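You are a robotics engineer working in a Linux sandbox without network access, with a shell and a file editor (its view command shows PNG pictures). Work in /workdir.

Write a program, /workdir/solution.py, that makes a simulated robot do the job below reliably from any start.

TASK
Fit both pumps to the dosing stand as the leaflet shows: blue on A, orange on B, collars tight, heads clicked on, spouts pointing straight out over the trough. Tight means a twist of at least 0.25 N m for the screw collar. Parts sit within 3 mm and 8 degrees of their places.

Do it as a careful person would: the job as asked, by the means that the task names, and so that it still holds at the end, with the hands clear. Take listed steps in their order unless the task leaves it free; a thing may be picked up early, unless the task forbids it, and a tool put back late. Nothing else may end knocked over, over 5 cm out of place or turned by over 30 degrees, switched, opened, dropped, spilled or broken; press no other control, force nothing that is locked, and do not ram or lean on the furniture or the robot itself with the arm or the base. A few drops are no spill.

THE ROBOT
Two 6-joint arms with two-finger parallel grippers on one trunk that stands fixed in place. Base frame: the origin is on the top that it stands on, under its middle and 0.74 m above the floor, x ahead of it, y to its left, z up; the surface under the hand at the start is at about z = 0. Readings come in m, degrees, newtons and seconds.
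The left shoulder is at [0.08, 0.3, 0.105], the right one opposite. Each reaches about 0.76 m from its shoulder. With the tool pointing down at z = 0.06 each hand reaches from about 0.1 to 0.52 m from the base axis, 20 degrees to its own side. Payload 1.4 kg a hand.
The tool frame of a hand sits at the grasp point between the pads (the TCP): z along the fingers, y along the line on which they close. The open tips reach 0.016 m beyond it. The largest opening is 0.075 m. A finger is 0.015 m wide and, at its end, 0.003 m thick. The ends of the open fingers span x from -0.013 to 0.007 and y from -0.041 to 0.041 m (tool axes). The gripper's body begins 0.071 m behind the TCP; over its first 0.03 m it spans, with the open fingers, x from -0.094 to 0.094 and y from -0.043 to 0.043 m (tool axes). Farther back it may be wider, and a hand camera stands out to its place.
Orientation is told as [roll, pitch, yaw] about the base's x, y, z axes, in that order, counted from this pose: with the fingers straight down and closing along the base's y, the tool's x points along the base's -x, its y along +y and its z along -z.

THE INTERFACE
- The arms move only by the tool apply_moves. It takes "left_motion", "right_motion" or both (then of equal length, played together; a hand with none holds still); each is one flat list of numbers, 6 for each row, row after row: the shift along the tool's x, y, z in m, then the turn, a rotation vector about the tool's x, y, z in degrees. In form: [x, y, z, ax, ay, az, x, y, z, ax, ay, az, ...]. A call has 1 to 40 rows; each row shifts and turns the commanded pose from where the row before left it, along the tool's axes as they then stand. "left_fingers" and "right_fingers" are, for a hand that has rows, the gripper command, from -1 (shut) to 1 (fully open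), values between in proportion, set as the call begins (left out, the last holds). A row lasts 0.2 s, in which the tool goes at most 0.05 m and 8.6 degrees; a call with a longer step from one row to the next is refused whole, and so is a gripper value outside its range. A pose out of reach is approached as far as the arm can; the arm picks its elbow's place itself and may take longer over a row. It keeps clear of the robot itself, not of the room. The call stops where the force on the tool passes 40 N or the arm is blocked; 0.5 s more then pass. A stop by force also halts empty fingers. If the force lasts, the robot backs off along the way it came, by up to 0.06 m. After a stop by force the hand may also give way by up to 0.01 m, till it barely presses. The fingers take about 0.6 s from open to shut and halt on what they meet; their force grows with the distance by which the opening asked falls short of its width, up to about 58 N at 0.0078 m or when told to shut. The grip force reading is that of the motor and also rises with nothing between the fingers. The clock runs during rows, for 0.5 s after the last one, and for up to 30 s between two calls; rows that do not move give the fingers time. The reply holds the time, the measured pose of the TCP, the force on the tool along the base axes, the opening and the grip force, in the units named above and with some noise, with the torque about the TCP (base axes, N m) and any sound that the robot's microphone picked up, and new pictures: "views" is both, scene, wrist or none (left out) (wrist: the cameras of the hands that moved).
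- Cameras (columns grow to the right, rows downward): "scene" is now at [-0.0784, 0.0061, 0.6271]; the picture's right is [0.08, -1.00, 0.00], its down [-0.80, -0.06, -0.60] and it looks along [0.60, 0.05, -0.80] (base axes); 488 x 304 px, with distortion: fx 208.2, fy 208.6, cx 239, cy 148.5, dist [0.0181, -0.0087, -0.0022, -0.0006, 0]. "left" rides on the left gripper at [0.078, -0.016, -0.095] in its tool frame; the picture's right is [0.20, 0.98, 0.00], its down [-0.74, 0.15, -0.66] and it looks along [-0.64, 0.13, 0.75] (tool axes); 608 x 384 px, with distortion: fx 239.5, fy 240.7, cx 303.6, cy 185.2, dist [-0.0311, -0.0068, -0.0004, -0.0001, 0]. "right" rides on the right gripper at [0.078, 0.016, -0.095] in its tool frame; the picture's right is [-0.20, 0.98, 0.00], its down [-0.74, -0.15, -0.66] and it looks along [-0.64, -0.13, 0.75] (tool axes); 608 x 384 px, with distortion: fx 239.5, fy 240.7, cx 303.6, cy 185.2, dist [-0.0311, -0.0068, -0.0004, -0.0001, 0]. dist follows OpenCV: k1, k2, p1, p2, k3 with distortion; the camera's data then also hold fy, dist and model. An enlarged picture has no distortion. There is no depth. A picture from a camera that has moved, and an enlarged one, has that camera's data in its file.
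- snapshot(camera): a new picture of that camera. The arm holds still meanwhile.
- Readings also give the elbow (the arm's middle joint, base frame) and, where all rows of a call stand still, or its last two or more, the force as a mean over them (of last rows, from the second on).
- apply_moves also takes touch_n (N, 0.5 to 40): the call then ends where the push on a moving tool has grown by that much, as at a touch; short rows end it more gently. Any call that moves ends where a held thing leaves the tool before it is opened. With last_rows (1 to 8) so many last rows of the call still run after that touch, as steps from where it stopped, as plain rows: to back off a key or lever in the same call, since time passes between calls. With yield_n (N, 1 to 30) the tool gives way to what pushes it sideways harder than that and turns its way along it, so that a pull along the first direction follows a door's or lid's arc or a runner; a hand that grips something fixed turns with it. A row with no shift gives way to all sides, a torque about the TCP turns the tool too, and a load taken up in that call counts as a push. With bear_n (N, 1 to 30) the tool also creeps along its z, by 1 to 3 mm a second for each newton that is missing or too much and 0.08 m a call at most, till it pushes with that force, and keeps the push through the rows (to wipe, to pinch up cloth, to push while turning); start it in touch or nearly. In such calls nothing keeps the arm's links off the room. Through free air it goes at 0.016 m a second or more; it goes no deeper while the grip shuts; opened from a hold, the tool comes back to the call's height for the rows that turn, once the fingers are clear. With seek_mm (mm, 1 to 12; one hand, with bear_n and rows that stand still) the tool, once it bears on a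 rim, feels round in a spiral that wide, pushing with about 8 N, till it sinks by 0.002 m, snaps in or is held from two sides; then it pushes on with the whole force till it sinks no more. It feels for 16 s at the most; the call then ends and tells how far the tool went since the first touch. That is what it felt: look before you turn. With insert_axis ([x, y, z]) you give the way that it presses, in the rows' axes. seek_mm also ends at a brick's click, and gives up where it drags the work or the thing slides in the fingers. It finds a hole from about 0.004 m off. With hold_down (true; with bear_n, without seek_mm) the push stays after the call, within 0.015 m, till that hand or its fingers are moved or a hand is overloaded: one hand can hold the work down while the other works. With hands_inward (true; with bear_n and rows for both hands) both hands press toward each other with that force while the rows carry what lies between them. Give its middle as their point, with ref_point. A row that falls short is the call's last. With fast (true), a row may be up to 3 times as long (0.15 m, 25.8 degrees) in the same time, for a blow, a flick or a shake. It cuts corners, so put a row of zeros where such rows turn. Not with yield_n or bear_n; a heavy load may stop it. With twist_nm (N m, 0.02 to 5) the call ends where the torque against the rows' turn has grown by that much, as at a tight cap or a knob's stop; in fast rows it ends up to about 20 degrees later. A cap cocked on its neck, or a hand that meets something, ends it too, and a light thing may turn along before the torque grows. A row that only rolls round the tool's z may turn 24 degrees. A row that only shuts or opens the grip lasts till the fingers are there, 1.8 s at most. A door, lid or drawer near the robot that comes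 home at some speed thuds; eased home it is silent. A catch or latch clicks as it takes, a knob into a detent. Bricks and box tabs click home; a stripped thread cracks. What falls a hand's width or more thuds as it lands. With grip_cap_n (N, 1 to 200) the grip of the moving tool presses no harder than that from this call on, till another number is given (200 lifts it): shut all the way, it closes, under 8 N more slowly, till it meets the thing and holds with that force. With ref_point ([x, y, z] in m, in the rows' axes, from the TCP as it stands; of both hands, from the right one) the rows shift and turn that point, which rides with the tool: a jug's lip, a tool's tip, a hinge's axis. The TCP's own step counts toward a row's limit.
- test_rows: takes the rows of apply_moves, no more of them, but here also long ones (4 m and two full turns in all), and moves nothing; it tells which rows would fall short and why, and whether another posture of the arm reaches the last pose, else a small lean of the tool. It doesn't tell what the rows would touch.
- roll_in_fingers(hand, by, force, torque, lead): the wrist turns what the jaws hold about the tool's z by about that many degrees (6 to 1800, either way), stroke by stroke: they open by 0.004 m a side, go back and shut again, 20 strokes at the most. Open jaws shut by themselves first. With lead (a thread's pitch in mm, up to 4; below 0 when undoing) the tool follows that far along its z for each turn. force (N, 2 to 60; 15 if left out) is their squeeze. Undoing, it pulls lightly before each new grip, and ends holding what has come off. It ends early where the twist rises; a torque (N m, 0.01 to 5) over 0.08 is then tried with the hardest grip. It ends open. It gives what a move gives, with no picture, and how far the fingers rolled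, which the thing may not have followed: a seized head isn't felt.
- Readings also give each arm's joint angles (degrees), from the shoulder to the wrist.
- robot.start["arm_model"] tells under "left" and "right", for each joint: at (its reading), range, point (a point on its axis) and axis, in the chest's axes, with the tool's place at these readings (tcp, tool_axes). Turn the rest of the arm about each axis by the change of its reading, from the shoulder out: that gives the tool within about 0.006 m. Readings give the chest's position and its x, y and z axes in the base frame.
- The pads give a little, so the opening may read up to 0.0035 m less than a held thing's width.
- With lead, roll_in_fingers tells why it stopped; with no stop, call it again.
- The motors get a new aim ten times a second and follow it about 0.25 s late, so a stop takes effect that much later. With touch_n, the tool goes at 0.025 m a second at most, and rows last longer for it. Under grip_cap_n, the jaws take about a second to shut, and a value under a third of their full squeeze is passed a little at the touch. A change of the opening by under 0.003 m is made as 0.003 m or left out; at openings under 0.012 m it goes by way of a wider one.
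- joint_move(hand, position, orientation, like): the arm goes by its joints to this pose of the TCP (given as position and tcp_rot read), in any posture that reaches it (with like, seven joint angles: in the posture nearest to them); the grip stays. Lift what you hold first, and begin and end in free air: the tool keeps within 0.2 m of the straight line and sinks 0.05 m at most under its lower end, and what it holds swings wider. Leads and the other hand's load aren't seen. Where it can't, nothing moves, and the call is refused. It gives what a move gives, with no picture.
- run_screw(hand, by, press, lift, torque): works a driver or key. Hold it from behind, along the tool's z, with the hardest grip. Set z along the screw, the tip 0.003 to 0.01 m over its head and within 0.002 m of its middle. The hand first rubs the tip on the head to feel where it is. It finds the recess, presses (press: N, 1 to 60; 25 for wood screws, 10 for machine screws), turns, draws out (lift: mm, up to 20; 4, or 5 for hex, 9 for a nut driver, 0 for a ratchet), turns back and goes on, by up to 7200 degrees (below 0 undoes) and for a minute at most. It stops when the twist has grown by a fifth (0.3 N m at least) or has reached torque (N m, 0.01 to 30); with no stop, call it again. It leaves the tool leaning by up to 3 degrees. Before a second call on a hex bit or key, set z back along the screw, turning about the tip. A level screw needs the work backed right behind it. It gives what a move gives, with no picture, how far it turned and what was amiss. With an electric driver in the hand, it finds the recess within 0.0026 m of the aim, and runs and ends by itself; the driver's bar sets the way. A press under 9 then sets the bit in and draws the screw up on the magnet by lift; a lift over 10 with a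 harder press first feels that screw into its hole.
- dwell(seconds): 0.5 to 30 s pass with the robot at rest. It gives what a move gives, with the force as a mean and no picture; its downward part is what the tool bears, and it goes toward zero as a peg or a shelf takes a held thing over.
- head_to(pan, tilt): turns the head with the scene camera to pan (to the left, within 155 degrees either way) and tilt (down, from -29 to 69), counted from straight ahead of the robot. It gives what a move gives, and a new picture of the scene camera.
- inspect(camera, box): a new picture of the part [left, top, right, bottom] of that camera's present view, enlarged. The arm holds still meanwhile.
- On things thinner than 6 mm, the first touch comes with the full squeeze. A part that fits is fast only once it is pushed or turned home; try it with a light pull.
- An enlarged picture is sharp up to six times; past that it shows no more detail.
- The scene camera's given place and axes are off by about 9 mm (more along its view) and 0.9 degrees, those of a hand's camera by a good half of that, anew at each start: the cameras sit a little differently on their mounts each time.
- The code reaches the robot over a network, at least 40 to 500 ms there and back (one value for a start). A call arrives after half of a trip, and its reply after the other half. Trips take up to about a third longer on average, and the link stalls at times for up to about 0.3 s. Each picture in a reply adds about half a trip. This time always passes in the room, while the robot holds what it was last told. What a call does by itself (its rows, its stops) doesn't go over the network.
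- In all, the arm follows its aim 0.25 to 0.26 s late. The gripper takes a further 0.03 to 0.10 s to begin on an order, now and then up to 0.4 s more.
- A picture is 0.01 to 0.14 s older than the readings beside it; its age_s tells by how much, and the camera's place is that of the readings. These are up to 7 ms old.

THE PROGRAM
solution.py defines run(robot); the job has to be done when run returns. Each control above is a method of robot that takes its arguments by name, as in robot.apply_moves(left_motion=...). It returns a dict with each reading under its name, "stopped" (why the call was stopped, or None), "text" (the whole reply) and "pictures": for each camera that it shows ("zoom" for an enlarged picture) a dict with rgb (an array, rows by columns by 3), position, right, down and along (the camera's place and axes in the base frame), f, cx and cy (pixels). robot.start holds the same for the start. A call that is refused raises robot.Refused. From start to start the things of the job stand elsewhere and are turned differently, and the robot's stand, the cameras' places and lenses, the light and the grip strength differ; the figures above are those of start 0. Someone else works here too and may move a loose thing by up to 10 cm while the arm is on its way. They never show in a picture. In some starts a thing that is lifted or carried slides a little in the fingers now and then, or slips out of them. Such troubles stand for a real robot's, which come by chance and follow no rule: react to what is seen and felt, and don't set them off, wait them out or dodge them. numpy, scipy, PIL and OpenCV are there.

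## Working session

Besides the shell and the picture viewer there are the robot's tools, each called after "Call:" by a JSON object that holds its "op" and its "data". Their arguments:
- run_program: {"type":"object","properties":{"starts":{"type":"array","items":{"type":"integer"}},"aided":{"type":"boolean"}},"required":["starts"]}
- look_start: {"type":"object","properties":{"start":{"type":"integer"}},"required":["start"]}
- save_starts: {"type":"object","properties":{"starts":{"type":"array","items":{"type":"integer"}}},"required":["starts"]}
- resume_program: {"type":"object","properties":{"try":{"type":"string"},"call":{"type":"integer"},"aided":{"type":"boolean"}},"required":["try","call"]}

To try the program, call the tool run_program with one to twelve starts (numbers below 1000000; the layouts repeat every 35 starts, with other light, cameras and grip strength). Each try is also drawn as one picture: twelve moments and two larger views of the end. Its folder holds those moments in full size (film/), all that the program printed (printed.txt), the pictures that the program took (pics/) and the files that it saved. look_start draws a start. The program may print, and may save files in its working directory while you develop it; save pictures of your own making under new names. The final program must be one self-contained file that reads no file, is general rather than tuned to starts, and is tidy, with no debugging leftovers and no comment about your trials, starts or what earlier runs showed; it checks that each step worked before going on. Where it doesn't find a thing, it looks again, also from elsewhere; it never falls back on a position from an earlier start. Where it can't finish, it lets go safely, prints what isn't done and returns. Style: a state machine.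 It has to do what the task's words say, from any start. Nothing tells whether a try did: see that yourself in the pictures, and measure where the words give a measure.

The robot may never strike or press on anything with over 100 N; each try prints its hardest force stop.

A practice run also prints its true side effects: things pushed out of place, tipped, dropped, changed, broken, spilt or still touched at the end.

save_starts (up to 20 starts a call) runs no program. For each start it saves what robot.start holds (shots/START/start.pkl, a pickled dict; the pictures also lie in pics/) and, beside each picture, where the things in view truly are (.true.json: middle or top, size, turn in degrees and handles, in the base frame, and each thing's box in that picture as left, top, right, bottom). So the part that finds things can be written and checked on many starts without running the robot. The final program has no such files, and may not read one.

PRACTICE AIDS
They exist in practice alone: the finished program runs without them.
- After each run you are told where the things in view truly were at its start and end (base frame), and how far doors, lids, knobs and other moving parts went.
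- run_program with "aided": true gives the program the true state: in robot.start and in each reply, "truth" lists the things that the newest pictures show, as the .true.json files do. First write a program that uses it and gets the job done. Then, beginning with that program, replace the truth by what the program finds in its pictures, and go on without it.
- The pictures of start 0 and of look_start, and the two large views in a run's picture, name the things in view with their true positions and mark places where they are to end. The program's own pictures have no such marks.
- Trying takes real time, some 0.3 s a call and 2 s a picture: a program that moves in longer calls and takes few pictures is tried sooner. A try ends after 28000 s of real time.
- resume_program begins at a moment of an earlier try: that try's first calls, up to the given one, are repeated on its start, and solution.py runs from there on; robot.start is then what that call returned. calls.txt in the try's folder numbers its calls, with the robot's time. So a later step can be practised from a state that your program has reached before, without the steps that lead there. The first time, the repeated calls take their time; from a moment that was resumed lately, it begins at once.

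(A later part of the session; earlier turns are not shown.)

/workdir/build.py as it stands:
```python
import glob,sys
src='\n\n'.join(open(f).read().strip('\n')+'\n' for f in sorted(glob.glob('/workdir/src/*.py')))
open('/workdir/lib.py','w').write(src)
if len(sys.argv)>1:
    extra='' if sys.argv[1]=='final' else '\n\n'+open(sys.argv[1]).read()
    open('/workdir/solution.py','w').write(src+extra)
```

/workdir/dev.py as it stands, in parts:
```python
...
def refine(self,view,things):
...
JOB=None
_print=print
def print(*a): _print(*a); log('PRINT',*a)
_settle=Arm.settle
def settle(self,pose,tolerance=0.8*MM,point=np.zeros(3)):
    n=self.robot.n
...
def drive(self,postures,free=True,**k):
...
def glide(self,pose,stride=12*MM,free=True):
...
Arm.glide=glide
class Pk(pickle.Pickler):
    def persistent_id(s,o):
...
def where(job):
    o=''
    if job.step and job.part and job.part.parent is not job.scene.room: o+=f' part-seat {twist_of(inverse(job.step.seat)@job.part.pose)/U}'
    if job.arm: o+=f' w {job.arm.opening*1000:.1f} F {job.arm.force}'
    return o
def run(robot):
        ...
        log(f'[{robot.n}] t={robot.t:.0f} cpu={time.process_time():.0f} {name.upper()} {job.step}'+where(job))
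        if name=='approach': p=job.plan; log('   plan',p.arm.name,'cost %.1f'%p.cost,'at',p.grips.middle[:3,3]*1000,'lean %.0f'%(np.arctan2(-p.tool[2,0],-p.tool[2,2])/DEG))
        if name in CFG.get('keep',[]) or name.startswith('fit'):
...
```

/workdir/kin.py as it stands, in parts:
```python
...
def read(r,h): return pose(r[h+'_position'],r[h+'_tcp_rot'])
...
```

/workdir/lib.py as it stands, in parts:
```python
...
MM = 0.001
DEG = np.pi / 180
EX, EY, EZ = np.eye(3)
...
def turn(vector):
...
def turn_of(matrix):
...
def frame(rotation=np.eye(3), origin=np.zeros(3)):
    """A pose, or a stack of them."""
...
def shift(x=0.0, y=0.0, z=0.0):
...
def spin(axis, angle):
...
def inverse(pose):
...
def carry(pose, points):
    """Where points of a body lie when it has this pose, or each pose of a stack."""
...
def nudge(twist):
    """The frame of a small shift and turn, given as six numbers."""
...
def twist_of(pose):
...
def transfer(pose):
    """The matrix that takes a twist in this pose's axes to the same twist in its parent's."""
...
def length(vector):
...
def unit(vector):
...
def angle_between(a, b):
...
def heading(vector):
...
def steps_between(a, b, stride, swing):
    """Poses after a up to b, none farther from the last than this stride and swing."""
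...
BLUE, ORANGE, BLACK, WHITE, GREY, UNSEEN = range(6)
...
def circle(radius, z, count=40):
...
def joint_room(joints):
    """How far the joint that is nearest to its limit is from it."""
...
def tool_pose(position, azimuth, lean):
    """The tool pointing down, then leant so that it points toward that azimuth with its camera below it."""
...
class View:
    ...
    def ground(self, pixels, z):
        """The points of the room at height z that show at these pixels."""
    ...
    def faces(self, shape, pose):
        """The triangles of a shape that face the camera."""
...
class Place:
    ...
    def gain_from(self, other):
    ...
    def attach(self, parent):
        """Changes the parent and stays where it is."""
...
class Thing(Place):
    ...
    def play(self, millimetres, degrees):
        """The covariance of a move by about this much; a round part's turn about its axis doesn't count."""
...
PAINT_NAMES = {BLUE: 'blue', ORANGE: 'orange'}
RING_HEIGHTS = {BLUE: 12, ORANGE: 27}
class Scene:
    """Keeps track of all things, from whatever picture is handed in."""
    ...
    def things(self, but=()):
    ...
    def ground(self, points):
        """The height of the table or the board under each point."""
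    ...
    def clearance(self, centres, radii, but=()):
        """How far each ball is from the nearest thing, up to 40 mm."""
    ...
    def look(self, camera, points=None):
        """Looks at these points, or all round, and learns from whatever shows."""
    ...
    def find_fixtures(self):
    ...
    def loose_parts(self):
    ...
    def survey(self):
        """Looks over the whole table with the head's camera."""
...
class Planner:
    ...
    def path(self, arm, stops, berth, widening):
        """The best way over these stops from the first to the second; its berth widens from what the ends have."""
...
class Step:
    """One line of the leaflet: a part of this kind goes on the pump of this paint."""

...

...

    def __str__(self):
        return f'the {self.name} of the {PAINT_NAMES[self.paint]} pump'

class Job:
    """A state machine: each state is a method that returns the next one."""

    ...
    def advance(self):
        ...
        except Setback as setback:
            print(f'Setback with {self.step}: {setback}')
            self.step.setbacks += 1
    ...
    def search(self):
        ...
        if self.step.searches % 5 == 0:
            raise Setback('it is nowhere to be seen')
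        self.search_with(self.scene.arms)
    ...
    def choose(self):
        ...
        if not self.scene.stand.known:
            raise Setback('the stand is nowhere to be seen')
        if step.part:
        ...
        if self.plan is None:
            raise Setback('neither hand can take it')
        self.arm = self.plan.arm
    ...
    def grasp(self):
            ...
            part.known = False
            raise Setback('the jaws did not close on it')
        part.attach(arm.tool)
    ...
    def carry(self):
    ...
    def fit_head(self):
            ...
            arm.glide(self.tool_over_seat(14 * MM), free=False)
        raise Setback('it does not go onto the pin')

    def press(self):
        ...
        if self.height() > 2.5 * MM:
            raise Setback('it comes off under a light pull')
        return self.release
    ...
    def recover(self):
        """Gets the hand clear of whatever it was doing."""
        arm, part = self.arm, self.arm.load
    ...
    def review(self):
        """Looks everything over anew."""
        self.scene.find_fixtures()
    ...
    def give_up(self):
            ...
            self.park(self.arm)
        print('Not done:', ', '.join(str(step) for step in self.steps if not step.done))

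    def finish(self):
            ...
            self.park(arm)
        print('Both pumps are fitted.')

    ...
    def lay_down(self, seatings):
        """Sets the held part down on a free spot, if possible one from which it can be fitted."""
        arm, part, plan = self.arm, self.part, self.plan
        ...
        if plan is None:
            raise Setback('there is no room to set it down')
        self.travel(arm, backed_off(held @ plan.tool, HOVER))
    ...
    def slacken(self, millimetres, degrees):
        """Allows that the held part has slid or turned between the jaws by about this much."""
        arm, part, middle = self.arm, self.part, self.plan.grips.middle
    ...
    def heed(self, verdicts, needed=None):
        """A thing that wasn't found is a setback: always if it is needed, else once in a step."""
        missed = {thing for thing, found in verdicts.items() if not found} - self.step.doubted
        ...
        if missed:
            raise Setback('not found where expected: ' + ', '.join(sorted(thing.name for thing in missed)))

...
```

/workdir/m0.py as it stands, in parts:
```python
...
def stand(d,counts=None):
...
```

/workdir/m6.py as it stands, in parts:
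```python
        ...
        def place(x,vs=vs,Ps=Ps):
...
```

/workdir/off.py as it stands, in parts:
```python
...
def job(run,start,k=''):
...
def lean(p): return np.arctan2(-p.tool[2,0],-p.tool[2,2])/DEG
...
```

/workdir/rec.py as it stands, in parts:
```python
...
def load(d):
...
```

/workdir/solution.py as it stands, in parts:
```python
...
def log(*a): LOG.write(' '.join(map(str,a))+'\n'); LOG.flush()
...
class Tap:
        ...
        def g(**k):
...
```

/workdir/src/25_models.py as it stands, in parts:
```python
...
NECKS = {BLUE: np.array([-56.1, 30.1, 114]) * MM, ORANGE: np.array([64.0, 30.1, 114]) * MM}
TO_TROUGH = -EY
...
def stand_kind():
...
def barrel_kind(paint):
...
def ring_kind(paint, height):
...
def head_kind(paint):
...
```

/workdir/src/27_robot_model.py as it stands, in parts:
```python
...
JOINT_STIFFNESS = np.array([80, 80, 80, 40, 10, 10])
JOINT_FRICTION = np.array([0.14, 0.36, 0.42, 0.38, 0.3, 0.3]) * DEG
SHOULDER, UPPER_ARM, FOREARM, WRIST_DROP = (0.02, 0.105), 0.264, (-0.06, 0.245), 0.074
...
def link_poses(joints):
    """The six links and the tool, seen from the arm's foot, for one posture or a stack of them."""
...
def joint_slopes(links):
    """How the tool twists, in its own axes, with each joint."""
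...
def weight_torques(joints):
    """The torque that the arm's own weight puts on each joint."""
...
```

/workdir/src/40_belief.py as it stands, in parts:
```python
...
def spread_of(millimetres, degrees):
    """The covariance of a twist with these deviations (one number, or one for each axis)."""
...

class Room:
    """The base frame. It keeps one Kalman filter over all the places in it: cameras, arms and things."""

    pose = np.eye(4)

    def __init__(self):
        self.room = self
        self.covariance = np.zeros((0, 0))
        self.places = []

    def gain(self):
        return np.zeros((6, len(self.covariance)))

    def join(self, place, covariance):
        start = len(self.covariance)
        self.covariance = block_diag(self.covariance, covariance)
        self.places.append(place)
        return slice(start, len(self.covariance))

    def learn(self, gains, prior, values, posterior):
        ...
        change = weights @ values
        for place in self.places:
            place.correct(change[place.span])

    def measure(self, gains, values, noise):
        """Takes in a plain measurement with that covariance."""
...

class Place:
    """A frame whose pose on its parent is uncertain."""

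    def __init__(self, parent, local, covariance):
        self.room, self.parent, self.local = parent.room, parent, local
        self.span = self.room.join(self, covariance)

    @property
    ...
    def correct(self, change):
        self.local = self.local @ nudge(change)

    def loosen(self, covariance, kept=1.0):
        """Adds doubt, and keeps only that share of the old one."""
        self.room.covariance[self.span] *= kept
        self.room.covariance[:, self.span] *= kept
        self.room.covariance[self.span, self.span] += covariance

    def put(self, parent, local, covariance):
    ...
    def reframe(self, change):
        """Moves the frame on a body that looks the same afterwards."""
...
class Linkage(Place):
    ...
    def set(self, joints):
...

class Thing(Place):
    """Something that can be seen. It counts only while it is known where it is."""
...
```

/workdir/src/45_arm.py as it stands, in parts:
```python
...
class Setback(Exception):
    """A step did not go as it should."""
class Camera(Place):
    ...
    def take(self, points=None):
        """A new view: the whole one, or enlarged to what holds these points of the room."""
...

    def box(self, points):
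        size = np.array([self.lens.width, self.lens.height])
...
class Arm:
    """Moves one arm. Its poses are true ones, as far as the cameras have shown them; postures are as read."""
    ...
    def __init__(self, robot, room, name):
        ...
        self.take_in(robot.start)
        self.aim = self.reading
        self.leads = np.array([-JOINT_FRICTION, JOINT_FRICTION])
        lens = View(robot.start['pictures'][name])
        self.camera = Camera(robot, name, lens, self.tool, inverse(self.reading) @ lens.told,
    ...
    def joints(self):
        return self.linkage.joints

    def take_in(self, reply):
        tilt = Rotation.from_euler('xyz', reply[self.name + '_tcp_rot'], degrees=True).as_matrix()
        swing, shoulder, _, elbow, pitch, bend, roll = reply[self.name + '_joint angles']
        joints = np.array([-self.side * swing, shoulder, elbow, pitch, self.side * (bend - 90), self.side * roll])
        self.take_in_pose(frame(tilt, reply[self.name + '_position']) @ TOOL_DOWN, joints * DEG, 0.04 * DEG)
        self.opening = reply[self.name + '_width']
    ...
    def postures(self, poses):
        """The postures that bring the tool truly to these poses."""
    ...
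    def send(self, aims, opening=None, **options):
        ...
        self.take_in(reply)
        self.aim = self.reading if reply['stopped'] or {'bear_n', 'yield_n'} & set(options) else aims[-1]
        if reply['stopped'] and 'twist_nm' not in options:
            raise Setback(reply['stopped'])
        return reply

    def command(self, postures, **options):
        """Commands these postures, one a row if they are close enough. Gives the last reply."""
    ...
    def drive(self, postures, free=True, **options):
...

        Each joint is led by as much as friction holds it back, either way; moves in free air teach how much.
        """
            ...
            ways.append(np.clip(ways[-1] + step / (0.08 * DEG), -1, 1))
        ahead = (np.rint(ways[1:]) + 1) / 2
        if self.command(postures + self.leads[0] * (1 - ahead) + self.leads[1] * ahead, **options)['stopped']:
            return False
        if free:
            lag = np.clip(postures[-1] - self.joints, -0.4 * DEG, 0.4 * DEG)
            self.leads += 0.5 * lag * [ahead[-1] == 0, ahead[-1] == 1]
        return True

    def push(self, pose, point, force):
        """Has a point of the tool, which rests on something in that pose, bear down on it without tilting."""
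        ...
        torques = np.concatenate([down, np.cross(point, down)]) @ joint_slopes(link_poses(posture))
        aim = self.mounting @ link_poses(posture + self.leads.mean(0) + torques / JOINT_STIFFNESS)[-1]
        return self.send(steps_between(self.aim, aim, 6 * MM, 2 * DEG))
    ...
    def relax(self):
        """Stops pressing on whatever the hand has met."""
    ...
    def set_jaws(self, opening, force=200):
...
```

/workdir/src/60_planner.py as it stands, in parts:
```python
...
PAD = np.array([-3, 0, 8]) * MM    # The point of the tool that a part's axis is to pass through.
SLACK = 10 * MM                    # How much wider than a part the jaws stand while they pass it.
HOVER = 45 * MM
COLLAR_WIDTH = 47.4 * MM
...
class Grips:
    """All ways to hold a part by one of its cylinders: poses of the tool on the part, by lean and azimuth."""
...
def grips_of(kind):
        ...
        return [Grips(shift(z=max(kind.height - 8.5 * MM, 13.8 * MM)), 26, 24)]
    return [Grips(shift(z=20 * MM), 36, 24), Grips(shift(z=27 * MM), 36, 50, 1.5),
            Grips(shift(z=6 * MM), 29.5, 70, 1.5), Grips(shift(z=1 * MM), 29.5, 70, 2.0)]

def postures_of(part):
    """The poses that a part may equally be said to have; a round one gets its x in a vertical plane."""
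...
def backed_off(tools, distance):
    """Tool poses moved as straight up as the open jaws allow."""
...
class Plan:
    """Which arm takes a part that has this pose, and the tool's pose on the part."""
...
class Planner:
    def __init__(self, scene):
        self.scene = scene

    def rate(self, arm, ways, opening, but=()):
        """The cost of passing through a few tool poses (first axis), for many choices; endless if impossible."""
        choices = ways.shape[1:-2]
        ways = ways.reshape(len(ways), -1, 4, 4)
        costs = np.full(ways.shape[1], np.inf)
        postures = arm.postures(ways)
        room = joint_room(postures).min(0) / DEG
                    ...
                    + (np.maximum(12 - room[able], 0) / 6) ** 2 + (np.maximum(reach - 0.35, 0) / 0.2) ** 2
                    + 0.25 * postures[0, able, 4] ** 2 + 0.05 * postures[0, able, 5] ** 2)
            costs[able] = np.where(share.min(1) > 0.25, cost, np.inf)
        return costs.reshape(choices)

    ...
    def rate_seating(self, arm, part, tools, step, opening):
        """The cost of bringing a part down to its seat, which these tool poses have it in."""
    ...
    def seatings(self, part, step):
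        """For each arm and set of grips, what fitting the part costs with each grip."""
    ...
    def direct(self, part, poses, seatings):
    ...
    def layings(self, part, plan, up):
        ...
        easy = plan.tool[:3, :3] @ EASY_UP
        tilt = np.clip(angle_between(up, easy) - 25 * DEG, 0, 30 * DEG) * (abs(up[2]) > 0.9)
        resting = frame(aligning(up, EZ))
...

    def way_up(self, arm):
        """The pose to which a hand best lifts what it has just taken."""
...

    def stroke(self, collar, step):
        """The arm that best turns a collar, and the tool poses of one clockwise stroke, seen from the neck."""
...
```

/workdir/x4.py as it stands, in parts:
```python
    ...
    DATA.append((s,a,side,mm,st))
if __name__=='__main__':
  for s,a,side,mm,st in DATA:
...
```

```bash
cd /workdir && cp -r src src_old2 && python3 - <<'EOF'
s=open('src/40_belief.py').read()
s=s.replace('''class Room:
    """The base frame. It keeps one Kalman filter over all the places in it: cameras, arms and things."""

    pose = np.eye(4)

    def __init__(self):
        self.room = self
        self.covariance = np.zeros((0, 0))
        self.places = []

    def gain(self):
        return np.zeros((6, len(self.covariance)))

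    def join(self, place, covariance):
        start = len(self.covariance)
        self.covariance = block_diag(self.covariance, covariance)
        self.places.append(place)
        return slice(start, len(self.covariance))
''','''class Room:
    """The base frame. It keeps one Kalman filter over all that is estimated in it."""

    pose = np.eye(4)

    def __init__(self):
        self.room = self
        self.covariance = np.zeros((0, 0))
        self.estimates = []

    def gain(self):
        return np.zeros((6, len(self.covariance)))

    def join(self, estimate, covariance):
        start = len(self.covariance)
        self.covariance = block_diag(self.covariance, covariance)
        self.estimates.append(estimate)
        return slice(start, len(self.covariance))
''')
s=s.replace('''        for place in self.places:
            place.correct(change[place.span])''','''        for estimate in self.estimates:
            estimate.correct(change[estimate.span])''')
s=s.replace('''class Place:
    """A frame whose pose on its parent is uncertain."""

    def __init__(self, parent, local, covariance):
        self.room, self.parent, self.local = parent.room, parent, local
        self.span = self.room.join(self, covariance)
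''','''class Estimate:
    """Some of the filter's numbers."""

    def __init__(self, room, covariance, values=None):
        self.room, self.values = room, values
        self.span = room.join(self, covariance)

    def correct(self, change):
        self.values = self.values + change

    def loosen(self, covariance, kept=1.0):
        """Adds doubt, and keeps only that share of the old one."""
        self.room.covariance[self.span] *= kept
        self.room.covariance[:, self.span] *= kept
        self.room.covariance[self.span, self.span] += covariance


class Place(Estimate):
    """A frame whose pose on its parent is uncertain."""

    def __init__(self, parent, local, covariance):
        super().__init__(parent.room, covariance)
        self.parent, self.local = parent, local
''')
s=s.replace('''        self.local = self.local @ nudge(change)

    def loosen(self, covariance, kept=1.0):
        """Adds doubt, and keeps only that share of the old one."""
        self.room.covariance[self.span] *= kept
        self.room.covariance[:, self.span] *= kept
        self.room.covariance[self.span, self.span] += covariance
''','''        self.local = self.local @ nudge(change)
''')
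s=s.replace('''class Thing(Place):''','''class Lag:
    """Learns how far an arm's joints come to rest from their command.

    Friction holds them back, the more the greater their load; some bias comes and goes with the posture;
    and the pose that the robot has as its aim is known only roughly after a stop.
    """

    BIAS = np.eye(6) * (0.2 * DEG) ** 2

    def __init__(self, aim):
        self.room = Room()
        self.friction = Estimate(self.room, np.diag(np.repeat([0.05, 0.02], 6) * DEG) ** 2, JOINT_FRICTION.ravel())
        self.bias = Estimate(self.room, self.BIAS, np.zeros(6))
        self.aim = Place(self.room, aim, spread_of(0.7, 0.1))

    def at(self, postures, ways):
        """The lag in postures that each joint comes to going that way: -1, 0 or 1."""
        idle, loaded = self.friction.values.reshape(2, 6)
        return ways * (idle + loaded * np.abs(weight_torques(postures))) + self.bias.values

    def leave(self, distance):
        kept = np.exp(-distance)
        self.bias.values = self.bias.values * kept
        self.bias.loosen(self.BIAS * (1.01 - kept ** 2), kept)

    def learn(self, posture, ways, shortfall):
        gains = np.hstack([np.diag(ways), np.diag(ways * np.abs(weight_torques(posture))), np.eye(6),
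                           -np.linalg.pinv(joint_slopes(link_poses(posture)))])
        self.room.measure(gains, np.clip(shortfall, -0.8 * DEG, 0.8 * DEG),
                          np.diag(np.where(ways, 0.15, 0.25) * DEG) ** 2)


class Thing(Place):''')
open('src/40_belief.py','w').write(s)

s=open('src/27_robot_model.py').read()
s=s.replace("JOINT_FRICTION = np.array([0.14, 0.36, 0.42, 0.38, 0.3, 0.3]) * DEG",
"# How far friction holds each joint back: when idle, and for each N m that it bears.\nJOINT_FRICTION = np.array([(0.12, 0.18, 0.23, 0.24, 0.21, 0.2), (0, 0.05, 0.03, 0.04, 0.03, 0)]) * DEG")
open('src/27_robot_model.py','w').write(s)

s=open('src/45_arm.py').read()
s=s.replace('''        self.aim = self.reading
        self.leads = np.array([-JOINT_FRICTION, JOINT_FRICTION])
''','''        self.lag = Lag(self.reading)
''')
s=s.replace('''        return self.linkage.joints

''','''        return self.linkage.joints

    @property
    def aim(self):
        return self.lag.aim.pose

''')
s=s.replace('''        self.aim = self.reading if reply['stopped'] or {'bear_n', 'yield_n'} & set(options) else aims[-1]
        if reply['stopped'] and 'twist_nm' not in options:
            raise Setback(reply['stopped'])
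        return reply
''','''        self.lag.aim.reframe(inverse(self.aim) @ aims[-1])
        if reply['stopped']:
            self.lag.aim.put(self.lag.room, self.reading, spread_of(1.5, 0.5))
            if 'torque' not in reply['stopped']:
                raise Setback(reply['stopped'])
        return reply
''')
s=s.replace('''        Each joint is led by as much as friction holds it back, either way; moves in free air teach how much.''','''        Each joint is led by as much as it lags; moves in free air teach how much that is.''')
s=s.replace('''        ahead = (np.rint(ways[1:]) + 1) / 2
        if self.command(postures + self.leads[0] * (1 - ahead) + self.leads[1] * ahead, **options)['stopped']:
            return False
        if free:
            lag = np.clip(postures[-1] - self.joints, -0.4 * DEG, 0.4 * DEG)
            self.leads += 0.5 * lag * [ahead[-1] == 0, ahead[-1] == 1]
        return True
''','''        ways = np.rint(ways[1:])
        self.lag.leave(length(postures[-1] - self.joints))
        if self.command(postures + self.lag.at(postures, ways), **options)['stopped']:
            return False
        if free:
            self.lag.learn(postures[-1], ways[-1], postures[-1] - self.joints)
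        return True
''')
s=s.replace("posture + self.leads.mean(0) + torques","posture + self.lag.at(posture, 0) + torques")
open('src/45_arm.py','w').write(s)
EOF
python3 - <<'EOF'
import sys; sys.path.insert(0,'/workdir')
import re,glob
for f in glob.glob('/workdir/runs/0*/log.txt'):
    if '020_start1/' in f: t=open(f).read(400000)
    else: t=open(f).read()
    for m in set(re.findall(r'Setback with [^:]*: (.*(?:block|force|torque|left the|leaves).*)',t)): print(f[14:26],m[:200])
EOF
```

```text
019_start1/l stopped in row 4 (right hand): the arm was blocked; the commanded pose is now the measured one
020_start1/l stopped in row 2 (right hand): the force on the tool passed its limit at 40 N (the readings are from after the stop); the commanded pose is now the measured one
```

```bash
cd /workdir && python3 - <<'EOF'
s=open('src/60_planner.py').read()
a=s.index("    def way_up(self, arm):"); b=s.index("    def stroke(self")
s=s[:a]+'''    def way_out(self, arm):
        """The pose to which a hand best withdraws from close quarters: about upward, or else backward."""
        start = arm.tool.pose
        up, back = (backed_off(start, 1.0) - start)[:3, 3], -start[:3, 2]
        ways = unit(np.vstack([EZ, up, up + circle(0.22, 0, 8), up + back, back]))
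        if arm.load and self.scene.clearance(arm.load.corners, 0.0, [arm.load]).min() < -4 * MM:
            ways = ways[:1]
        poses = frame(origin=np.arange(9, 136, 9)[:, None, None] * MM * ways) @ start
        postures = arm.postures(poses)
        able = np.minimum.accumulate(joint_room(postures)) > min(joint_room(arm.joints), 0)
        gaps = np.full(able.shape, -2 * MM)
        if able.any():
            gaps[able] = self.gaps(arm, postures[able])
        way = np.argmax(np.minimum(gaps[:5], 4 * MM).sum(0) + 2 * MM * ways[:, 2])
        count = min(able[:, way].sum(), 5 + np.argmax(gaps[4:, way] > 6 * MM))
        return poses[count - 1, way] if count else start

'''+s[b:]
s=s.replace('''        self.scene = scene

    def rate(''','''        self.scene = scene
        self.shunned = {arm: np.zeros((0, 6)) for arm in scene.arms}

    def shun(self, arm):
        """Has later plans keep away from the posture in which the arm has just failed."""
        self.shunned[arm] = np.vstack([self.shunned[arm], arm.joints])

    def rate(''')
s=s.replace('''0.05 * postures[0, able, 5] ** 2)
''','''0.05 * postures[0, able, 5] ** 2
                    + np.exp(-(length(postures[0, able, None] - self.shunned[arm]) / 0.5) ** 2).sum(1))
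''')
s=s.replace('''    return [Grips(shift(z=20 * MM), 36, 24), Grips(shift(z=27 * MM), 36, 50, 1.5),
            Grips(shift(z=6 * MM), 29.5, 70, 1.5), Grips(shift(z=1 * MM), 29.5, 70, 2.0)]''','''    return [Grips(shift(z=20 * MM), 36, 24), Grips(shift(z=27 * MM), 36, 50, 0.5, False),
            Grips(shift(z=6 * MM), 29.5, 70, 0.5, False), Grips(shift(z=1 * MM), 29.5, 70, 1.0, False),
            Grips(shift(30 * MM, 0, 17 * MM) @ spin(EY, 92 * DEG), 9.2, 90, 1.0, False)]''')
open('src/60_planner.py','w').write(s)
EOF
cat >> off.py <<'EOF'
def upgrade(j):
    sc=j.scene
    if hasattr(sc.room,'places'): sc.room.estimates=sc.room.places
    j.planner=Planner(sc)
    for p in (0,1): sc.rings[p].kind=ring_kind(p,RING_HEIGHTS[p]); sc.barrels[p].kind=barrel_kind(p); sc.heads[p].kind=head_kind(p)
    sc.stand.kind=stand_kind()
    return j
def chain(j,step,part,maxn=4):
    "offline: plans until direct"
    o=[]; pl=j.planner
    for _ in range(maxn):
        se=pl.seatings(part,step); d=pl.direct(part,postures_of(part),se)
        c,p,h,r=(np.inf,None,None,None) if d and d.cost<=5 else pl.aside(part,pl.picks(part),se)
        if d and d.cost<=c+2: return o+[f'D {d.arm.name[0]} {d.cost:.1f} l{lean(d):.0f}'],True
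        if p is None: return o+['NONE'],False
        o.append(f'A {p.arm.name[0]} {p.cost:.1f}/{c:.1f} x{p.grips.middle[0,3]*1000:.0f}z{p.grips.middle[2,3]*1000:.0f} l{lean(p):.0f} tilt{np.degrees(length(turn_of(inverse(h)@r))):.0f} up{r[2,2]:.1f}')
        part.local=r
    return o,False
EOF
cat > x6.py <<'EOF'
from off import *
from multiprocessing import Pool
def f(a):
    s,seed=a; j=upgrade(job('017',s)); sc=j.scene; rng=np.random.default_rng(seed)
    for step in j.steps[:-1]:
        p=[c for c in step.choices if c.parent is sc.room][0]; p.put(step.base,step.local,spread_of(1,1)); p.known=True
    step=j.steps[-1]; part=step.choices[0]; part.known=True
    while seed:
        R=turn(EZ*rng.uniform(0,7))@part.kind.rests[rng.integers(1,3) if seed<100 else 3][0]; P=frame(R,(rng.uniform(.17,.45),rng.uniform(-.4,.4),0))
        pts=carry(P,part.kind.cloud); g=sc.ground(pts); P[2,3]=g.max()-pts[:,2].min(); part.local=P
        if np.ptp(g)==0 and sc.clearance(pts*(1,1,0)+(0,0,g.max()+0.02),0.0,[part]).min()>0.017: break
    t=time.process_time(); o,ok=chain(j,step,part)
    return f'{a} {part.pose[:2,3]} {ok} {time.process_time()-t:.0f}s '+' > '.join(o)
if __name__=='__main__':
    for o in Pool(2).map(f,[(5,0),(15,0)]+[(s,k+1) for k,s in enumerate([0,1,3,5,9,15,18]*2)]+[(0,100),(3,101)]): print(o)
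EOF
python3 build.py; time python3 x6.py
```

```text
(5, 0) [ 0.34 -0.47] True 3s A r 1.8/40.7 x0z1 l88 tilt0 up0.1 > A r 2.1/4.6 x30z17 l-8 tilt30 up1.0 > D r 0.1 l24
(15, 0) [ 0.42 -0.53] True 2s A r 2.3/9.2 x0z1 l72 tilt30 up1.0 > D r 0.3 l24
(0, 1) [0.21 0.45] True 2s A l 4.8/6.7 x30z17 l13 tilt25 up1.0 > D l 0.1 l24
(1, 2) [0.25 0.31] True 1s A l 1.7/4.1 x30z17 l2 tilt30 up1.0 > D l 0.1 l24
(3, 3) [ 0.19 -0.43] True 1s A r 1.9/5.0 x30z17 l2 tilt30 up1.0 > D r 0.6 l32
(5, 4) [0.31 0.36] True 2s A l 2.3/5.1 x30z17 l24 tilt30 up1.0 > D l 0.1 l24
(9, 5) [0.26 0.35] True 2s A l 3.0/5.8 x30z17 l10 tilt30 up1.0 > D l 0.4 l32
(15, 6) [ 0.33 -0.31] True 3s A r 2.1/41.0 x0z1 l-80 tilt0 up0.1 > A r 1.6/4.2 x30z17 l2 tilt30 up1.0 > D r 0.1 l24
(18, 7) [ 0.17 -0.01] True 2s A r 2.0/4.9 x30z17 l3 tilt26 up1.0 > D l 1.0 l40
(0, 8) [ 0.13 -0.49] True 1s A r 2.6/5.8 x30z17 l-21 tilt30 up1.0 > D r 0.3 l24
(1, 9) [0.37 0.45] True 3s A l 4.4/43.3 x0z1 l80 tilt0 up0.1 > A l 2.8/5.5 x30z17 l3 tilt30 up1.0 > D l 0.0 l24
(3, 10) [0.21 0.43] True 2s A l 1.6/4.7 x30z17 l-6 tilt30 up1.0 > D l 0.3 l32
(5, 11) [0.29 0.41] True 2s A l 1.3/4.1 x30z17 l0 tilt30 up1.0 > D l 0.3 l24
(9, 12) [ 0.37 -0.32] True 2s A r 1.3/4.7 x30z17 l0 tilt30 up1.0 > D r 0.6 l40
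(15, 13) [0.37 0.45] True 2s A l 1.8/5.1 x30z17 l-14 tilt30 up1.0 > D l 0.3 l24
(18, 14) [0.15 0.13] True 2s A l 1.7/5.0 x30z17 l2 tilt30 up1.0 > D r 0.5 l32
(0, 100) [0.45 0.  ] False 1s NONE
(3, 101) [0.27 0.23] False 1s NONE
real	0m18.428s
user	0m33.208s
sys	0m2.246s
```

```bash
cd /workdir && sed -i 's/ \* (abs(up\[2\]) > 0.9)$/ * (abs(up[2]) > 0.9 or not part.kind.round)/' src/60_planner.py && cat > src/70_job.py <<'EOF'
# ---------------------------------------------------------------- the job

# For each kind of part, in mm: the height of its seat over the neck; how far over that it comes clear of the pump;
# how far over that an edge of it can catch; and the height of that edge in the part.
SEATS = {'barrel': (0, 97, 41, -41), 'collar': (-13, 72.5, 45.2, 17.8), 'ring': (7, 52.5, 43, 0),
         'head': (49.8, 10, 9.5, 0)}
THREAD_DEPTH = 9 * MM
THREAD_TURN = 1090 * DEG
PIN_LENGTH = 9.5 * MM
TIGHT = 0.65    # The twist to be read on a tight collar: twice what is asked, and the joints' friction.
# Where a part that catches is tried next, along and across the hand camera's line of sight.
FUMBLES = np.array([(0, 0), (0, 0), (1.2, 0), (-1.2, 0), (0.6, 1), (-0.6, -1), (-0.6, 1), (0.6, -1),
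                    (2.3, 0), (-2.3, 0)]) * MM


class Step:
    """One line of the leaflet: a part of this kind goes on the pump of this paint."""

    def __init__(self, scene, name, paint):
        self.name, self.paint = name, paint
        self.choices = [part for part in scene.parts if part.kind.name == name and part.kind.paint in (paint, BLACK)]
        self.base = scene.stand if name == 'barrel' else scene.barrels[paint]
        height, self.entry, self.catch, self.edge = np.multiply(SEATS[name], MM)
        self.local = (frame(origin=NECKS[paint]) @ spin(EZ, heading(TO_TROUGH)) if name == 'barrel'
                      else shift(z=height))
        self.travel = THREAD_DEPTH * (name == 'collar')
        self.part = None
        self.done = False
        self.loose = name == 'collar'
        self.setbacks = self.regrips = self.searches = self.turned = 0
        self.doubted = set()

    @property
    def seat(self):
        return self.base.pose @ self.local

    def assume(self, part, height):
        """Takes it that the part is on the pump, this far above its seat."""
        self.part, part.known = part, True
        part.put(self.base, self.local @ shift(z=height), part.play(np.array([0.6, 0.6, 2]), np.array([1.5, 1.5, 3])))

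    def __str__(self):
        return f'the {self.name} of the {PAINT_NAMES[self.paint]} pump'


class Job:
    """A state machine: each state is a method that returns the next one."""

    def __init__(self, robot):
        self.scene = Scene(robot)
        self.planner = Planner(self.scene)
        self.steps = [Step(self.scene, name, paint) for name in SEATS for paint in PAINT_NAMES]
        self.step, self.arm = self.steps[0], self.scene.arms[0]
        self.part = self.plan = self.stroke = None
        self.looked_over = False
        self.state = self.begin

    def advance(self):
        try:
            self.state = self.state()
        except (Setback, ValueError) as setback:
            print(f'Setback with {self.step}: {setback}')
            self.step.setbacks += 1
            self.state = self.recover if self.step.setbacks <= 12 else self.give_up

    # Finding and choosing

    def begin(self):
        for arm in self.scene.arms:
            arm.glide(tool_pose((0.36, 0.3 * arm.side, 0.2), 0, 20 * DEG), 25 * MM)
            self.park(arm)
        self.scene.survey()
        for arm in self.scene.arms:
            self.search_with([arm])
            self.search_with([arm])
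        return self.choose

    def search(self):
        self.step.searches += 1
        if self.step.searches % 5 == 0:
            raise Setback('it is nowhere to be seen')
        self.search_with(self.scene.arms)
        return self.choose

    def choose(self):
        if all(step.done for step in self.steps):
            return self.finish
        self.step = step = next(step for step in self.steps if not step.done)
        if not self.scene.stand.known:
            raise Setback('the stand is nowhere to be seen')
        if step.part:
            self.part = step.part
            return self.check
        parts = [part for part in step.choices if part in self.scene.loose_parts()]
        if not parts:
            return self.search
        options = []
        for part in parts:
            seatings = self.planner.seatings(part, step)
            plan = self.planner.direct(part, postures_of(part), seatings)
            if plan:
                options.append((plan.cost, part, plan))
            if not plan or plan.cost > 5:
                cost, plan, _, _ = self.planner.aside(part, self.planner.picks(part), seatings)
                options.append((cost + 2 + step.regrips, part, plan))
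        _, self.part, self.plan = min(options, key=lambda option: option[0])
        return self.approach

    # Taking and carrying

    def approach(self):
        part, plan = self.part, self.plan
        if plan is None:
            raise Setback('neither hand can take it')
        self.arm = arm = plan.arm
        self.looked_over = False
        part.reframe(inverse(part.pose) @ plan.pose)
        arm.set_jaws(plan.grips.width + SLACK)
        self.travel(arm, backed_off(part.pose @ plan.tool, HOVER))
        self.heed(self.scene.look(arm.camera))
        self.heed(self.scene.look(arm.camera, part.corners), part)
        arm.settle(backed_off(part.pose @ plan.tool, 25 * MM), 2 * MM)
        return self.grasp

    def grasp(self):
        arm, part, plan = self.arm, self.part, self.plan
        arm.settle(part.pose @ plan.tool, 2 * MM)
        self.heed(self.scene.look(arm.camera, part.corners))
        arm.settle(part.pose @ plan.tool, MM)
        arm.set_jaws(0, 30)
        if abs(arm.opening - plan.grips.width) > 5 * MM:
            raise Setback('the jaws did not close on it')
        part.attach(arm.tool)
        arm.load = part
        return self.turn_head if part is self.step.part else self.lift

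    def lift(self):
        self.withdraw()
        self.find_in_hand(2.5, 6.0)
        return self.carry

    def carry(self):
        arm, part, step = self.arm, self.part, self.step
        turns = spin(EZ, np.arange(0, 360 if part.kind.round else 1, 5) * DEG)
        costs = self.planner.rate_seating(arm, part, step.seat @ inverse(part.local @ turns), step,
                                          self.plan.grips.width + SLACK)
        if not self.plan.grips.for_fitting or costs.min() > 4 + self.plan.cost:
            return self.set_aside
        part.reframe(turns[costs.argmin()])
        self.travel(arm, self.tool_over_seat(step.entry + 10 * MM))
        self.find_in_hand(1.0, 3.0)
        self.heed(self.scene.look(arm.camera))
        return getattr(self, 'fit_' + step.name)

    def set_aside(self):
        self.step.regrips += 1
        if self.step.regrips > 8:
            return self.give_up
        self.lay_down(self.planner.seatings(self.part, self.step))
        return self.choose if self.part.known else self.review

    # Fitting

    def fit_barrel(self):
        self.align(103 * MM, -97 * MM, 2 * MM)
        self.watch()
        self.align(101 * MM, -97 * MM, 2 * MM)
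        self.lower_to(58 * MM)
        self.enter()
        self.lower_to(MM, 15 * MM)
        return self.release

    def fit_collar(self):
        self.pass_pin()
        self.enter()
        self.lower_to(20 * MM)
        self.watch()
        self.align(15.5 * MM, 0.0, MM)
        return self.release

    def fit_ring(self):
        self.pass_pin()
        self.enter()
        self.lower_to(4 * MM, 15 * MM)
        return self.release

    def fit_head(self):
        arm = self.arm
        arm.set_jaws(0)
        for offset in FUMBLES:
            self.align(14 * MM, 0.0, 2 * MM)
            self.watch()
            self.align(11.5 * MM, 0.0, 0.5 * MM, offset)
            arm.glide(self.tool_over_seat(6 * MM, offset), 2 * MM, False)
            for force in (5, 9):
                arm.push(self.tool_over_seat(6 * MM, offset), self.point_of_part(0.0), force)
            self.watch()
            if self.height() < 7.7 * MM:
                return self.press
            arm.glide(self.tool_over_seat(14 * MM), free=False)
        raise Setback('it does not go onto the pin')

    def press(self):
        arm, socket = self.arm, self.point_of_part(0.0)
        replies = (arm.push(self.tool_over_seat(3 * MM), socket, force)['text'] for force in range(13, 32, 3))
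        if not any('snap' in reply or 'click' in reply for reply in replies):
            self.watch()
            if self.height() > 1.5 * MM:
                raise Setback('it does not click on')
        self.step.part = self.part
        arm.push(self.tool_over_seat(self.height()), socket, -6)
        self.watch()
        if self.height() > 3 * MM:
            self.step.part = None
            raise Setback('it comes off under a light pull')
        return self.turn_head

    def turn_head(self):
        """Brings the spout of a head that is clicked on straight out over the trough."""
        for _ in range(4):
            if abs(self.misfit()[5]) < 2 * DEG:
                break
            self.arm.glide(self.tool_over_seat(self.height()), free=False)
            self.watch()
        return self.release

    def release(self):
        self.arm.relax()
        self.arm.set_jaws(self.plan.grips.width + SLACK)
        self.arm.load = None
        self.step.assume(self.part, self.step.travel)
        self.withdraw()
        return self.check

    def check(self):
        """Makes sure that a part that was left on the pump sits as it should."""
        step, part = self.step, self.part
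        if not self.find_on_pump():
            step.part, part.known = None, False
            raise Setback('it is not on the pump')
        misfit = self.misfit()
        if length(misfit[:2]) > 3 * MM or length(misfit[3:5]) > 8 * DEG or misfit[2] > 3 * MM + step.travel * step.loose:
            step.part = None
            part.attach(self.scene.room)
            raise Setback('it does not sit right')
        if step.loose:
            return self.take_collar
        if step.name == 'head' and abs(misfit[5]) > 4.5 * DEG:
            step.regrips += 1
            self.plan = self.planner.direct(part, [part.pose], self.planner.seatings(part, step))
            return self.approach if step.regrips <= 8 else self.give_up
        step.done = True
        return self.choose

    # Screwing a collar down

    def take_collar(self):
        self.arm, self.stroke = self.planner.stroke(self.part, self.step)
        self.step.turned = 0.0
        self.arm.set_jaws(COLLAR_WIDTH + SLACK)
        self.travel(self.arm, shift(z=HOVER) @ self.stroke_poses()[-1])
        self.watch()
        self.arm.glide(self.stroke_poses()[-1])
        return self.screw

    def screw(self):
        arm, step = self.arm, self.step
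        self.scene.stand.loosen(spread_of(np.array([0.4, 0.4, 0]), np.array([0, 0, 0.2])))
        self.part.loosen(self.part.play(np.array([0.2, 0.2, 1.0]), 0.4))
        self.watch(False)
        if self.height() / THREAD_DEPTH > 1.3 - 0.7 * step.turned / THREAD_TURN:
            raise Setback('it does not draw down')
        arm.drive(arm.postures(self.stroke_poses()[::-1]))
        self.watch(False)
        poses = self.stroke_poses()
        arm.settle(poses[0], 1.2 * MM, PAD)
        arm.set_jaws(0, 40)
        if abs(arm.opening - COLLAR_WIDTH) > 5 * MM:
            raise Setback('the jaws did not close on it')
        left = self.height()
        step.turned += Grips.AZIMUTHS[len(poses) - 1]
        poses = shift(z=-np.minimum(np.linspace(0, 1.2 * MM, len(poses)), max(left, 0))) @ poses
        swing = (6 if left > 2 * MM else 3.5) * DEG
        poses = [pose for a, b in zip(poses, poses[1:]) for pose in steps_between(a, b, 0.01, swing)]
        if not arm.drive(arm.postures(np.array(poses)), False, twist_nm=0.25):
            return self.tighten
        arm.set_jaws(COLLAR_WIDTH + SLACK)
        return self.screw

    def tighten(self):
        arm, part = self.arm, self.part
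        if self.height() > 3 * MM:
            raise Setback('it binds before it is down')
        axis = inverse(arm.tool.pose) @ part.pose
        for _ in range(10):
            arm.send([arm.aim @ axis @ spin(EZ, -2 * DEG) @ inverse(axis)], 0, grip_cap_n=200)
            if arm.moment[2] > TIGHT:
                self.step.loose = False
                break
        arm.relax()
        arm.set_jaws(COLLAR_WIDTH + SLACK)
        if self.step.loose:
            return self.screw
        self.scene.stand.loosen(spread_of(np.array([1, 1, 0]), np.array([0, 0, 0.6])))
        part.loosen(part.play(np.array([0.2, 0.2, 1.0]), 0.4))
        self.withdraw()
        return self.check

    # Setbacks and the end

    def recover(self):
        """Gets the hand clear of whatever it was doing."""
        arm, part, step = self.arm, self.arm.load, self.step
        self.planner.shun(arm)
        arm.relax()
        if part and (part is step.part or abs(arm.opening - self.plan.grips.width) > 0.4 * self.plan.grips.width):
            part.attach(self.scene.room)
            part.known, arm.load = False, None
            if length(self.misfit()[:2]) < 10 * MM:
                step.assume(part, step.travel)
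        if not arm.load:
            arm.set_jaws(arm.opening + SLACK)
        if self.planner.gaps(arm, arm.joints[None])[0] < 15 * MM:
            self.withdraw()
        return self.review

    def review(self):
        """Looks everything over anew."""
        self.scene.find_fixtures()
        for arm in self.scene.arms:
            self.park(arm)
        self.scene.survey()
        if not self.arm.load:
            return self.choose
        self.find_in_hand(4.0, 15.0)
        return self.carry

    def give_up(self):
        with contextlib.suppress(Setback, ValueError):
            self.recover()
            if self.arm.load:
                self.lay_down([])
            self.park(self.arm)
        print('Not done:', ', '.join(str(step) for step in self.steps if not step.done))

    def finish(self):
        """Takes the hands away, and then checks the heads once more."""
        for arm in self.scene.arms:
            self.park(arm)
        if self.looked_over:
            return print('Both pumps are fitted.')
        self.looked_over = True
        self.scene.find_fixtures()
        for step in self.steps:
            step.done = step.name != 'head'
        return self.choose

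    # Moving a part over its pump

    def tool_over_seat(self, height, offset=(0, 0)):
        across = self.arm.tool.pose[:3, 1]
        aside = frame(origin=np.dot(offset, [np.cross(across, EZ), across]))
        return aside @ self.step.seat @ shift(z=height) @ inverse(self.part.local)

    def point_of_part(self, height):
        return carry(self.part.local, EZ * height)

    def misfit(self):
        """The shift and the turn from the seat to the part."""
        pose = inverse(self.step.seat) @ self.part.pose
        yaw = heading(pose[:, 0])
        return twist_of(pose @ spin(EZ, -yaw)) + (0, 0, 0, 0, 0, yaw)

    def height(self):
        return self.misfit()[2]

    def stroke_poses(self):
        neck = self.scene.stand.pose @ frame(origin=NECKS[self.step.paint])
        return neck @ shift(z=carry(inverse(neck), self.part.pose[:3, 3])[2]) @ self.stroke

    def align(self, height, level, tolerance, offset=(0, 0)):
        """Holds the part at that height over its seat; the tolerance is for that level of the part."""
        self.arm.settle(self.tool_over_seat(height, offset), tolerance, self.point_of_part(level))

    def lower_to(self, height, shortfall=8 * MM):
        self.arm.glide(self.tool_over_seat(height), 4 * MM, False)
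        if self.height() > height + shortfall:
            raise Setback('it sticks on its way down')

    def pass_pin(self):
        step = self.step
        self.align(step.entry + 4 * MM, step.edge, 2 * MM)
        self.watch()
        self.align(step.catch + PIN_LENGTH + 3 * MM, step.edge, 1.2 * MM)

    def enter(self):
        """Lowers the part past the height at which it can catch; if it does, tries again beside the aim."""
        step = self.step
        for offset in FUMBLES:
            self.watch(False)
            self.align(step.catch + 3 * MM, step.edge, 0.5 * MM, offset)
            self.arm.glide(self.tool_over_seat(step.catch - 10 * MM, offset), 3 * MM, False)
            if self.height() < step.catch - 5 * MM:
                return
            self.arm.glide(self.tool_over_seat(step.catch + 3 * MM), free=False)
        raise Setback('it catches on its way down')

    def lay_down(self, seatings):
        """Sets the held part down on a free spot, if possible one from which it can be fitted."""
        arm, part, plan = self.arm, self.part, self.plan
        _, plan, held, resting = self.planner.aside(part, [Plan(0.0, arm, part.pose, plan.grips, inverse(part.local))],
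                                                    seatings)
        if plan is None:
            raise Setback('there is no room to set it down')
        self.travel(arm, backed_off(held @ plan.tool, HOVER))
        self.find_in_hand(1.0, 3.0)
        self.heed(self.scene.look(arm.camera))
        arm.settle(shift(z=8 * MM) @ held @ inverse(part.local), 2 * MM)
        arm.glide(held @ inverse(part.local), 4 * MM, False)
        arm.set_jaws(plan.grips.width + SLACK)
        arm.load = None
        part.attach(self.scene.room)
        self.withdraw()
        part.put(self.scene.room, resting, part.play(3, 6))
        part.known = self.scene.look(arm.camera, part.corners).get(part, False)

    # Looking

    def slacken(self, millimetres, degrees):
        """Allows that the held part has slid or turned between the jaws by about this much."""
        arm, part, middle = self.arm, self.part, self.plan.grips.middle
        pivot = transfer(frame(origin=middle[:3, 3]))
        part.loosen(pivot @ part.play(millimetres, degrees) @ pivot.T)
        ends = carry(middle, [EZ * 0.01, -EZ * 0.01])
        across = part.local[1, :3]
        gains = np.hstack([[across, across], np.cross(ends, across)]) @ part.gain_from(arm.tool)
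        self.scene.room.measure(gains, -carry(part.local, ends)[:, 1], np.eye(2) * (0.6 * MM) ** 2)

    def find_in_hand(self, millimetres, degrees):
        self.slacken(millimetres, degrees)
        self.heed(self.scene.refine(self.arm.camera.take(self.part.corners), [self.part]), self.part)

    def find_on_pump(self):
        """Seeks the part where it was left, then on its seat, then where it may have caught."""
        for height in (self.step.travel * self.step.loose, self.step.catch, None):
            if self.look_at_pump([self.arm.camera, self.scene.camera]).get(self.part):
                return True
            if height is not None:
                self.step.assume(self.part, height)
        return False

    def look_at_pump(self, cameras):
        """Looks closely at the part and the pump that it goes on, and tells what any of the cameras found."""
        neck = self.scene.stand.pose @ frame(origin=NECKS[self.step.paint])
        points = np.vstack([self.part.corners, carry(neck, circle(0.025, -0.016))])
        verdicts = {}
        for camera in cameras:
            if camera.faces(neck[:3, 3]):
                for thing, found in self.scene.look(camera, points[points[:, 2] > 0.09]).items():
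                    verdicts[thing] = found or verdicts.get(thing, False)
        return verdicts

    def watch(self, also_from_head=True):
        if self.arm.load:
            self.slacken(0.5, 1.5)
        self.heed(self.look_at_pump([self.arm.camera] + [self.scene.camera] * also_from_head))

    def heed(self, verdicts, needed=None):
        """A thing that wasn't found is a setback: always if it is needed, else once in a step."""
        missed = {thing for thing, found in verdicts.items() if not found} - self.step.doubted
        if needed and not verdicts.get(needed):
            missed.add(needed)
        self.step.doubted |= missed
        if missed:
            raise Setback('not found where expected: ' + ', '.join(sorted(thing.name for thing in missed)))

    def search_with(self, arms):
        self.arm, pose = self.planner.vantage(arms)
        self.travel(self.arm, pose)
        self.scene.search(self.arm.camera)

    # Moving the arms

    def withdraw(self):
        self.arm.glide(self.planner.way_out(self.arm), 8 * MM, False)

    def travel(self, arm, pose):
        for other in self.scene.arms:
            if other is not arm:
                self.park(other)
        arm.drive(self.planner.route(arm, arm.postures(pose)))

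    def park(self, arm):
        pose = tool_pose((0.14, 0.56 * arm.side, 0.2), 72 * DEG * arm.side, 20 * DEG)
        if length(arm.tool.pose[:3, 3] - pose[:3, 3]) > 0.04:
            arm.drive(self.planner.route(arm, arm.postures(pose)))


def run(robot):
    job = Job(robot)
    while job.state:
        job.advance()
EOF
python3 - <<'EOF'
s=open('src/45_arm.py').read()
s=s.replace('''    def box(self, points):''','''    def faces(self, point):
        return angle_between(carry(inverse(self.pose), point), EZ) < 45 * DEG

    def box(self, points):''')
open('src/45_arm.py','w').write(s)
s=open('dev.py').read()
s=s.replace("if name=='approach': p","if name=='approach' and job.plan: p")
s=s.replace("class Pk(",'''_send=Arm.send
def send(self,aims,opening=None,**k):
    r=_send(self,aims,opening,**k)
    if JOB and JOB.state.__name__=='tighten': log(f'   [{self.robot.n}] Mz {self.moment[2]:.2f}')
    if JOB and JOB.state.__name__=='press': log(f'   [{self.robot.n}] push',where(JOB))
    return r
Arm.send=send
class Pk(''')
s=s.replace("def print(*a): _print(*a); log('PRINT',*a)","def print(*a):\n    _print(*a); log('PRINT',*a)\n    if isinstance(sys.exc_info()[1],ValueError): log(traceback.format_exc())")
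s=s.replace("twist_of(inverse(job.step.seat)@job.part.pose)/U","job.misfit()/U")
open('dev.py','w').write(s)
EOF
```

```text
(no output)
```

```bash
cd /workdir && python3 - <<'EOF'
s=open('src/70_job.py').read()
def rep(a,b):
    global s
    assert s.count(a)==1,a
    s=s.replace(a,b)
rep('''        self.step.searches += 1
        if self.step.searches % 5 == 0:
            raise Setback('it is nowhere to be seen')
        self.search_with(self.scene.arms)
        return self.choose
''','''        """Looks for the part from ever new places, and now and then whether it has fallen onto its pump."""
        step = self.step
        step.searches += 1
        if step.searches % 5:
            self.search_with(self.scene.arms)
        else:
            step.assume(min(step.choices, key=lambda part: part.known), step.travel)
        return self.choose
''')
rep('''            raise Setback('it is not on the pump')
        misfit = self.misfit()
        if length(misfit[:2]) > 3 * MM or length(misfit[3:5]) > 8 * DEG or misfit[2] > 3 * MM + step.travel * step.loose:
''','''            raise Setback('it is not to be seen')
        misfit = self.misfit()
        if misfit[2] > step.travel + 3 * MM or length(misfit[3:5]) > 8 * DEG:
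''')
rep('''        if step.loose:
            return self.take_collar''','''        if step.name == 'collar':
            return self.take_collar''')
rep('''        self.loose = name == 'collar'
''','')
rep('''        arm, part = self.arm, self.part
        if self.height() > 3 * MM:
            raise Setback('it binds before it is down')
        axis = inverse(arm.tool.pose) @ part.pose
        for _ in range(10):
            arm.send([arm.aim @ axis @ spin(EZ, -2 * DEG) @ inverse(axis)], 0, grip_cap_n=200)
            if arm.moment[2] > TIGHT:
                self.step.loose = False
                break
        arm.relax()
        arm.set_jaws(COLLAR_WIDTH + SLACK)
        if self.step.loose:
            return self.screw
''','''        arm, part = self.arm, self.part
        axis = inverse(arm.tool.pose) @ part.pose
        for _ in range(10):
            arm.send([arm.aim @ axis @ spin(EZ, -2 * DEG) @ inverse(axis)], 0, grip_cap_n=200)
            if arm.moment[2] > TIGHT:
                self.step.done = True
                break
        arm.relax()
        arm.set_jaws(COLLAR_WIDTH + SLACK)
        if not self.step.done:
            return self.screw
''')
rep('''        self.withdraw()
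        return self.check

    # Setbacks''','''        self.withdraw()
        self.watch()
        return self.choose

    # Setbacks''')
rep('''        if not arm.drive(arm.postures(np.array(poses)), False, twist_nm=0.25):
''','''        if not arm.drive(arm.postures(np.array(poses)), False, twist_nm=0.25) and left < 3.5 * MM:
''')
rep('''        """Seeks the part where it was left, then on its seat, then where it may have caught."""
        for height in (self.step.travel * self.step.loose, self.step.catch, None):
            if self.look_at_pump([self.arm.camera, self.scene.camera]).get(self.part):
                return True
            if height is not None:
                self.step.assume(self.part, height)
''','''        """Seeks the part where it should be, and then where it may have caught."""
        for height in (np.clip(self.height(), 0, self.step.travel), self.step.catch):
            self.step.assume(self.part, height)
            if self.look_at_pump([self.arm.camera, self.scene.camera]).get(self.part):
                return True
''')
rep('''        self.step.assume(self.part, self.step.travel)
        self.withdraw()''','''        self.step.assume(self.part, self.step.travel)
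        self.withdraw()''')
rep('''            missed.add(needed)
''','''            missed.add(needed)
            needed.known = needed.parent is not self.scene.room
''')
rep('''            self.watch(False)
            self.align(step.catch''','''            self.watch()
            self.align(step.catch''')
rep('''        self.find_in_hand(1.0, 3.0)
        self.heed(self.scene.look(arm.camera))
        arm.settle(shift(z=8''','''        if seatings:
            self.find_in_hand(1.0, 3.0)
            self.heed(self.scene.look(arm.camera))
        arm.settle(shift(z=8''')
open('src/70_job.py','w').write(s)
EOF
echo '{"keep":["choose","press","recover"]}' > cfg.json
cat > sm.sh <<'EOF'
#!/bin/bash
# sm.sh run : setbacks and ends
for d in /workdir/runs/$1_start*; do echo "== ${d##*start} $(tail -1 $d/log.txt) settles $(grep -c 'settle x' $d/log.txt) asides $(grep -c SET_ASIDE $d/log.txt)"; awk '{ if (match($0,/\[[0-9]+\]/)) n=substr($0,RSTART+1,RLENGTH-2)+0; if(/PRINT/&&!/Both pumps/||/heard/&&!/snap/||/out of reach/&&!/PRINT/) print "  " n, $0 }' $d/log.txt | sed 's/PRINT Setback with the \([a-z]*\) of the \([a-z]*\) pump/\2 \1/; s/not found where expected/miss/' | cut -c1-${2:-130} | head -${3:-14}; done
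EOF
chmod +x sm.sh
python3 build.py dev.py; python3 -m pyflakes lib.py 2>/dev/null | head
```

```text
(no output)
```

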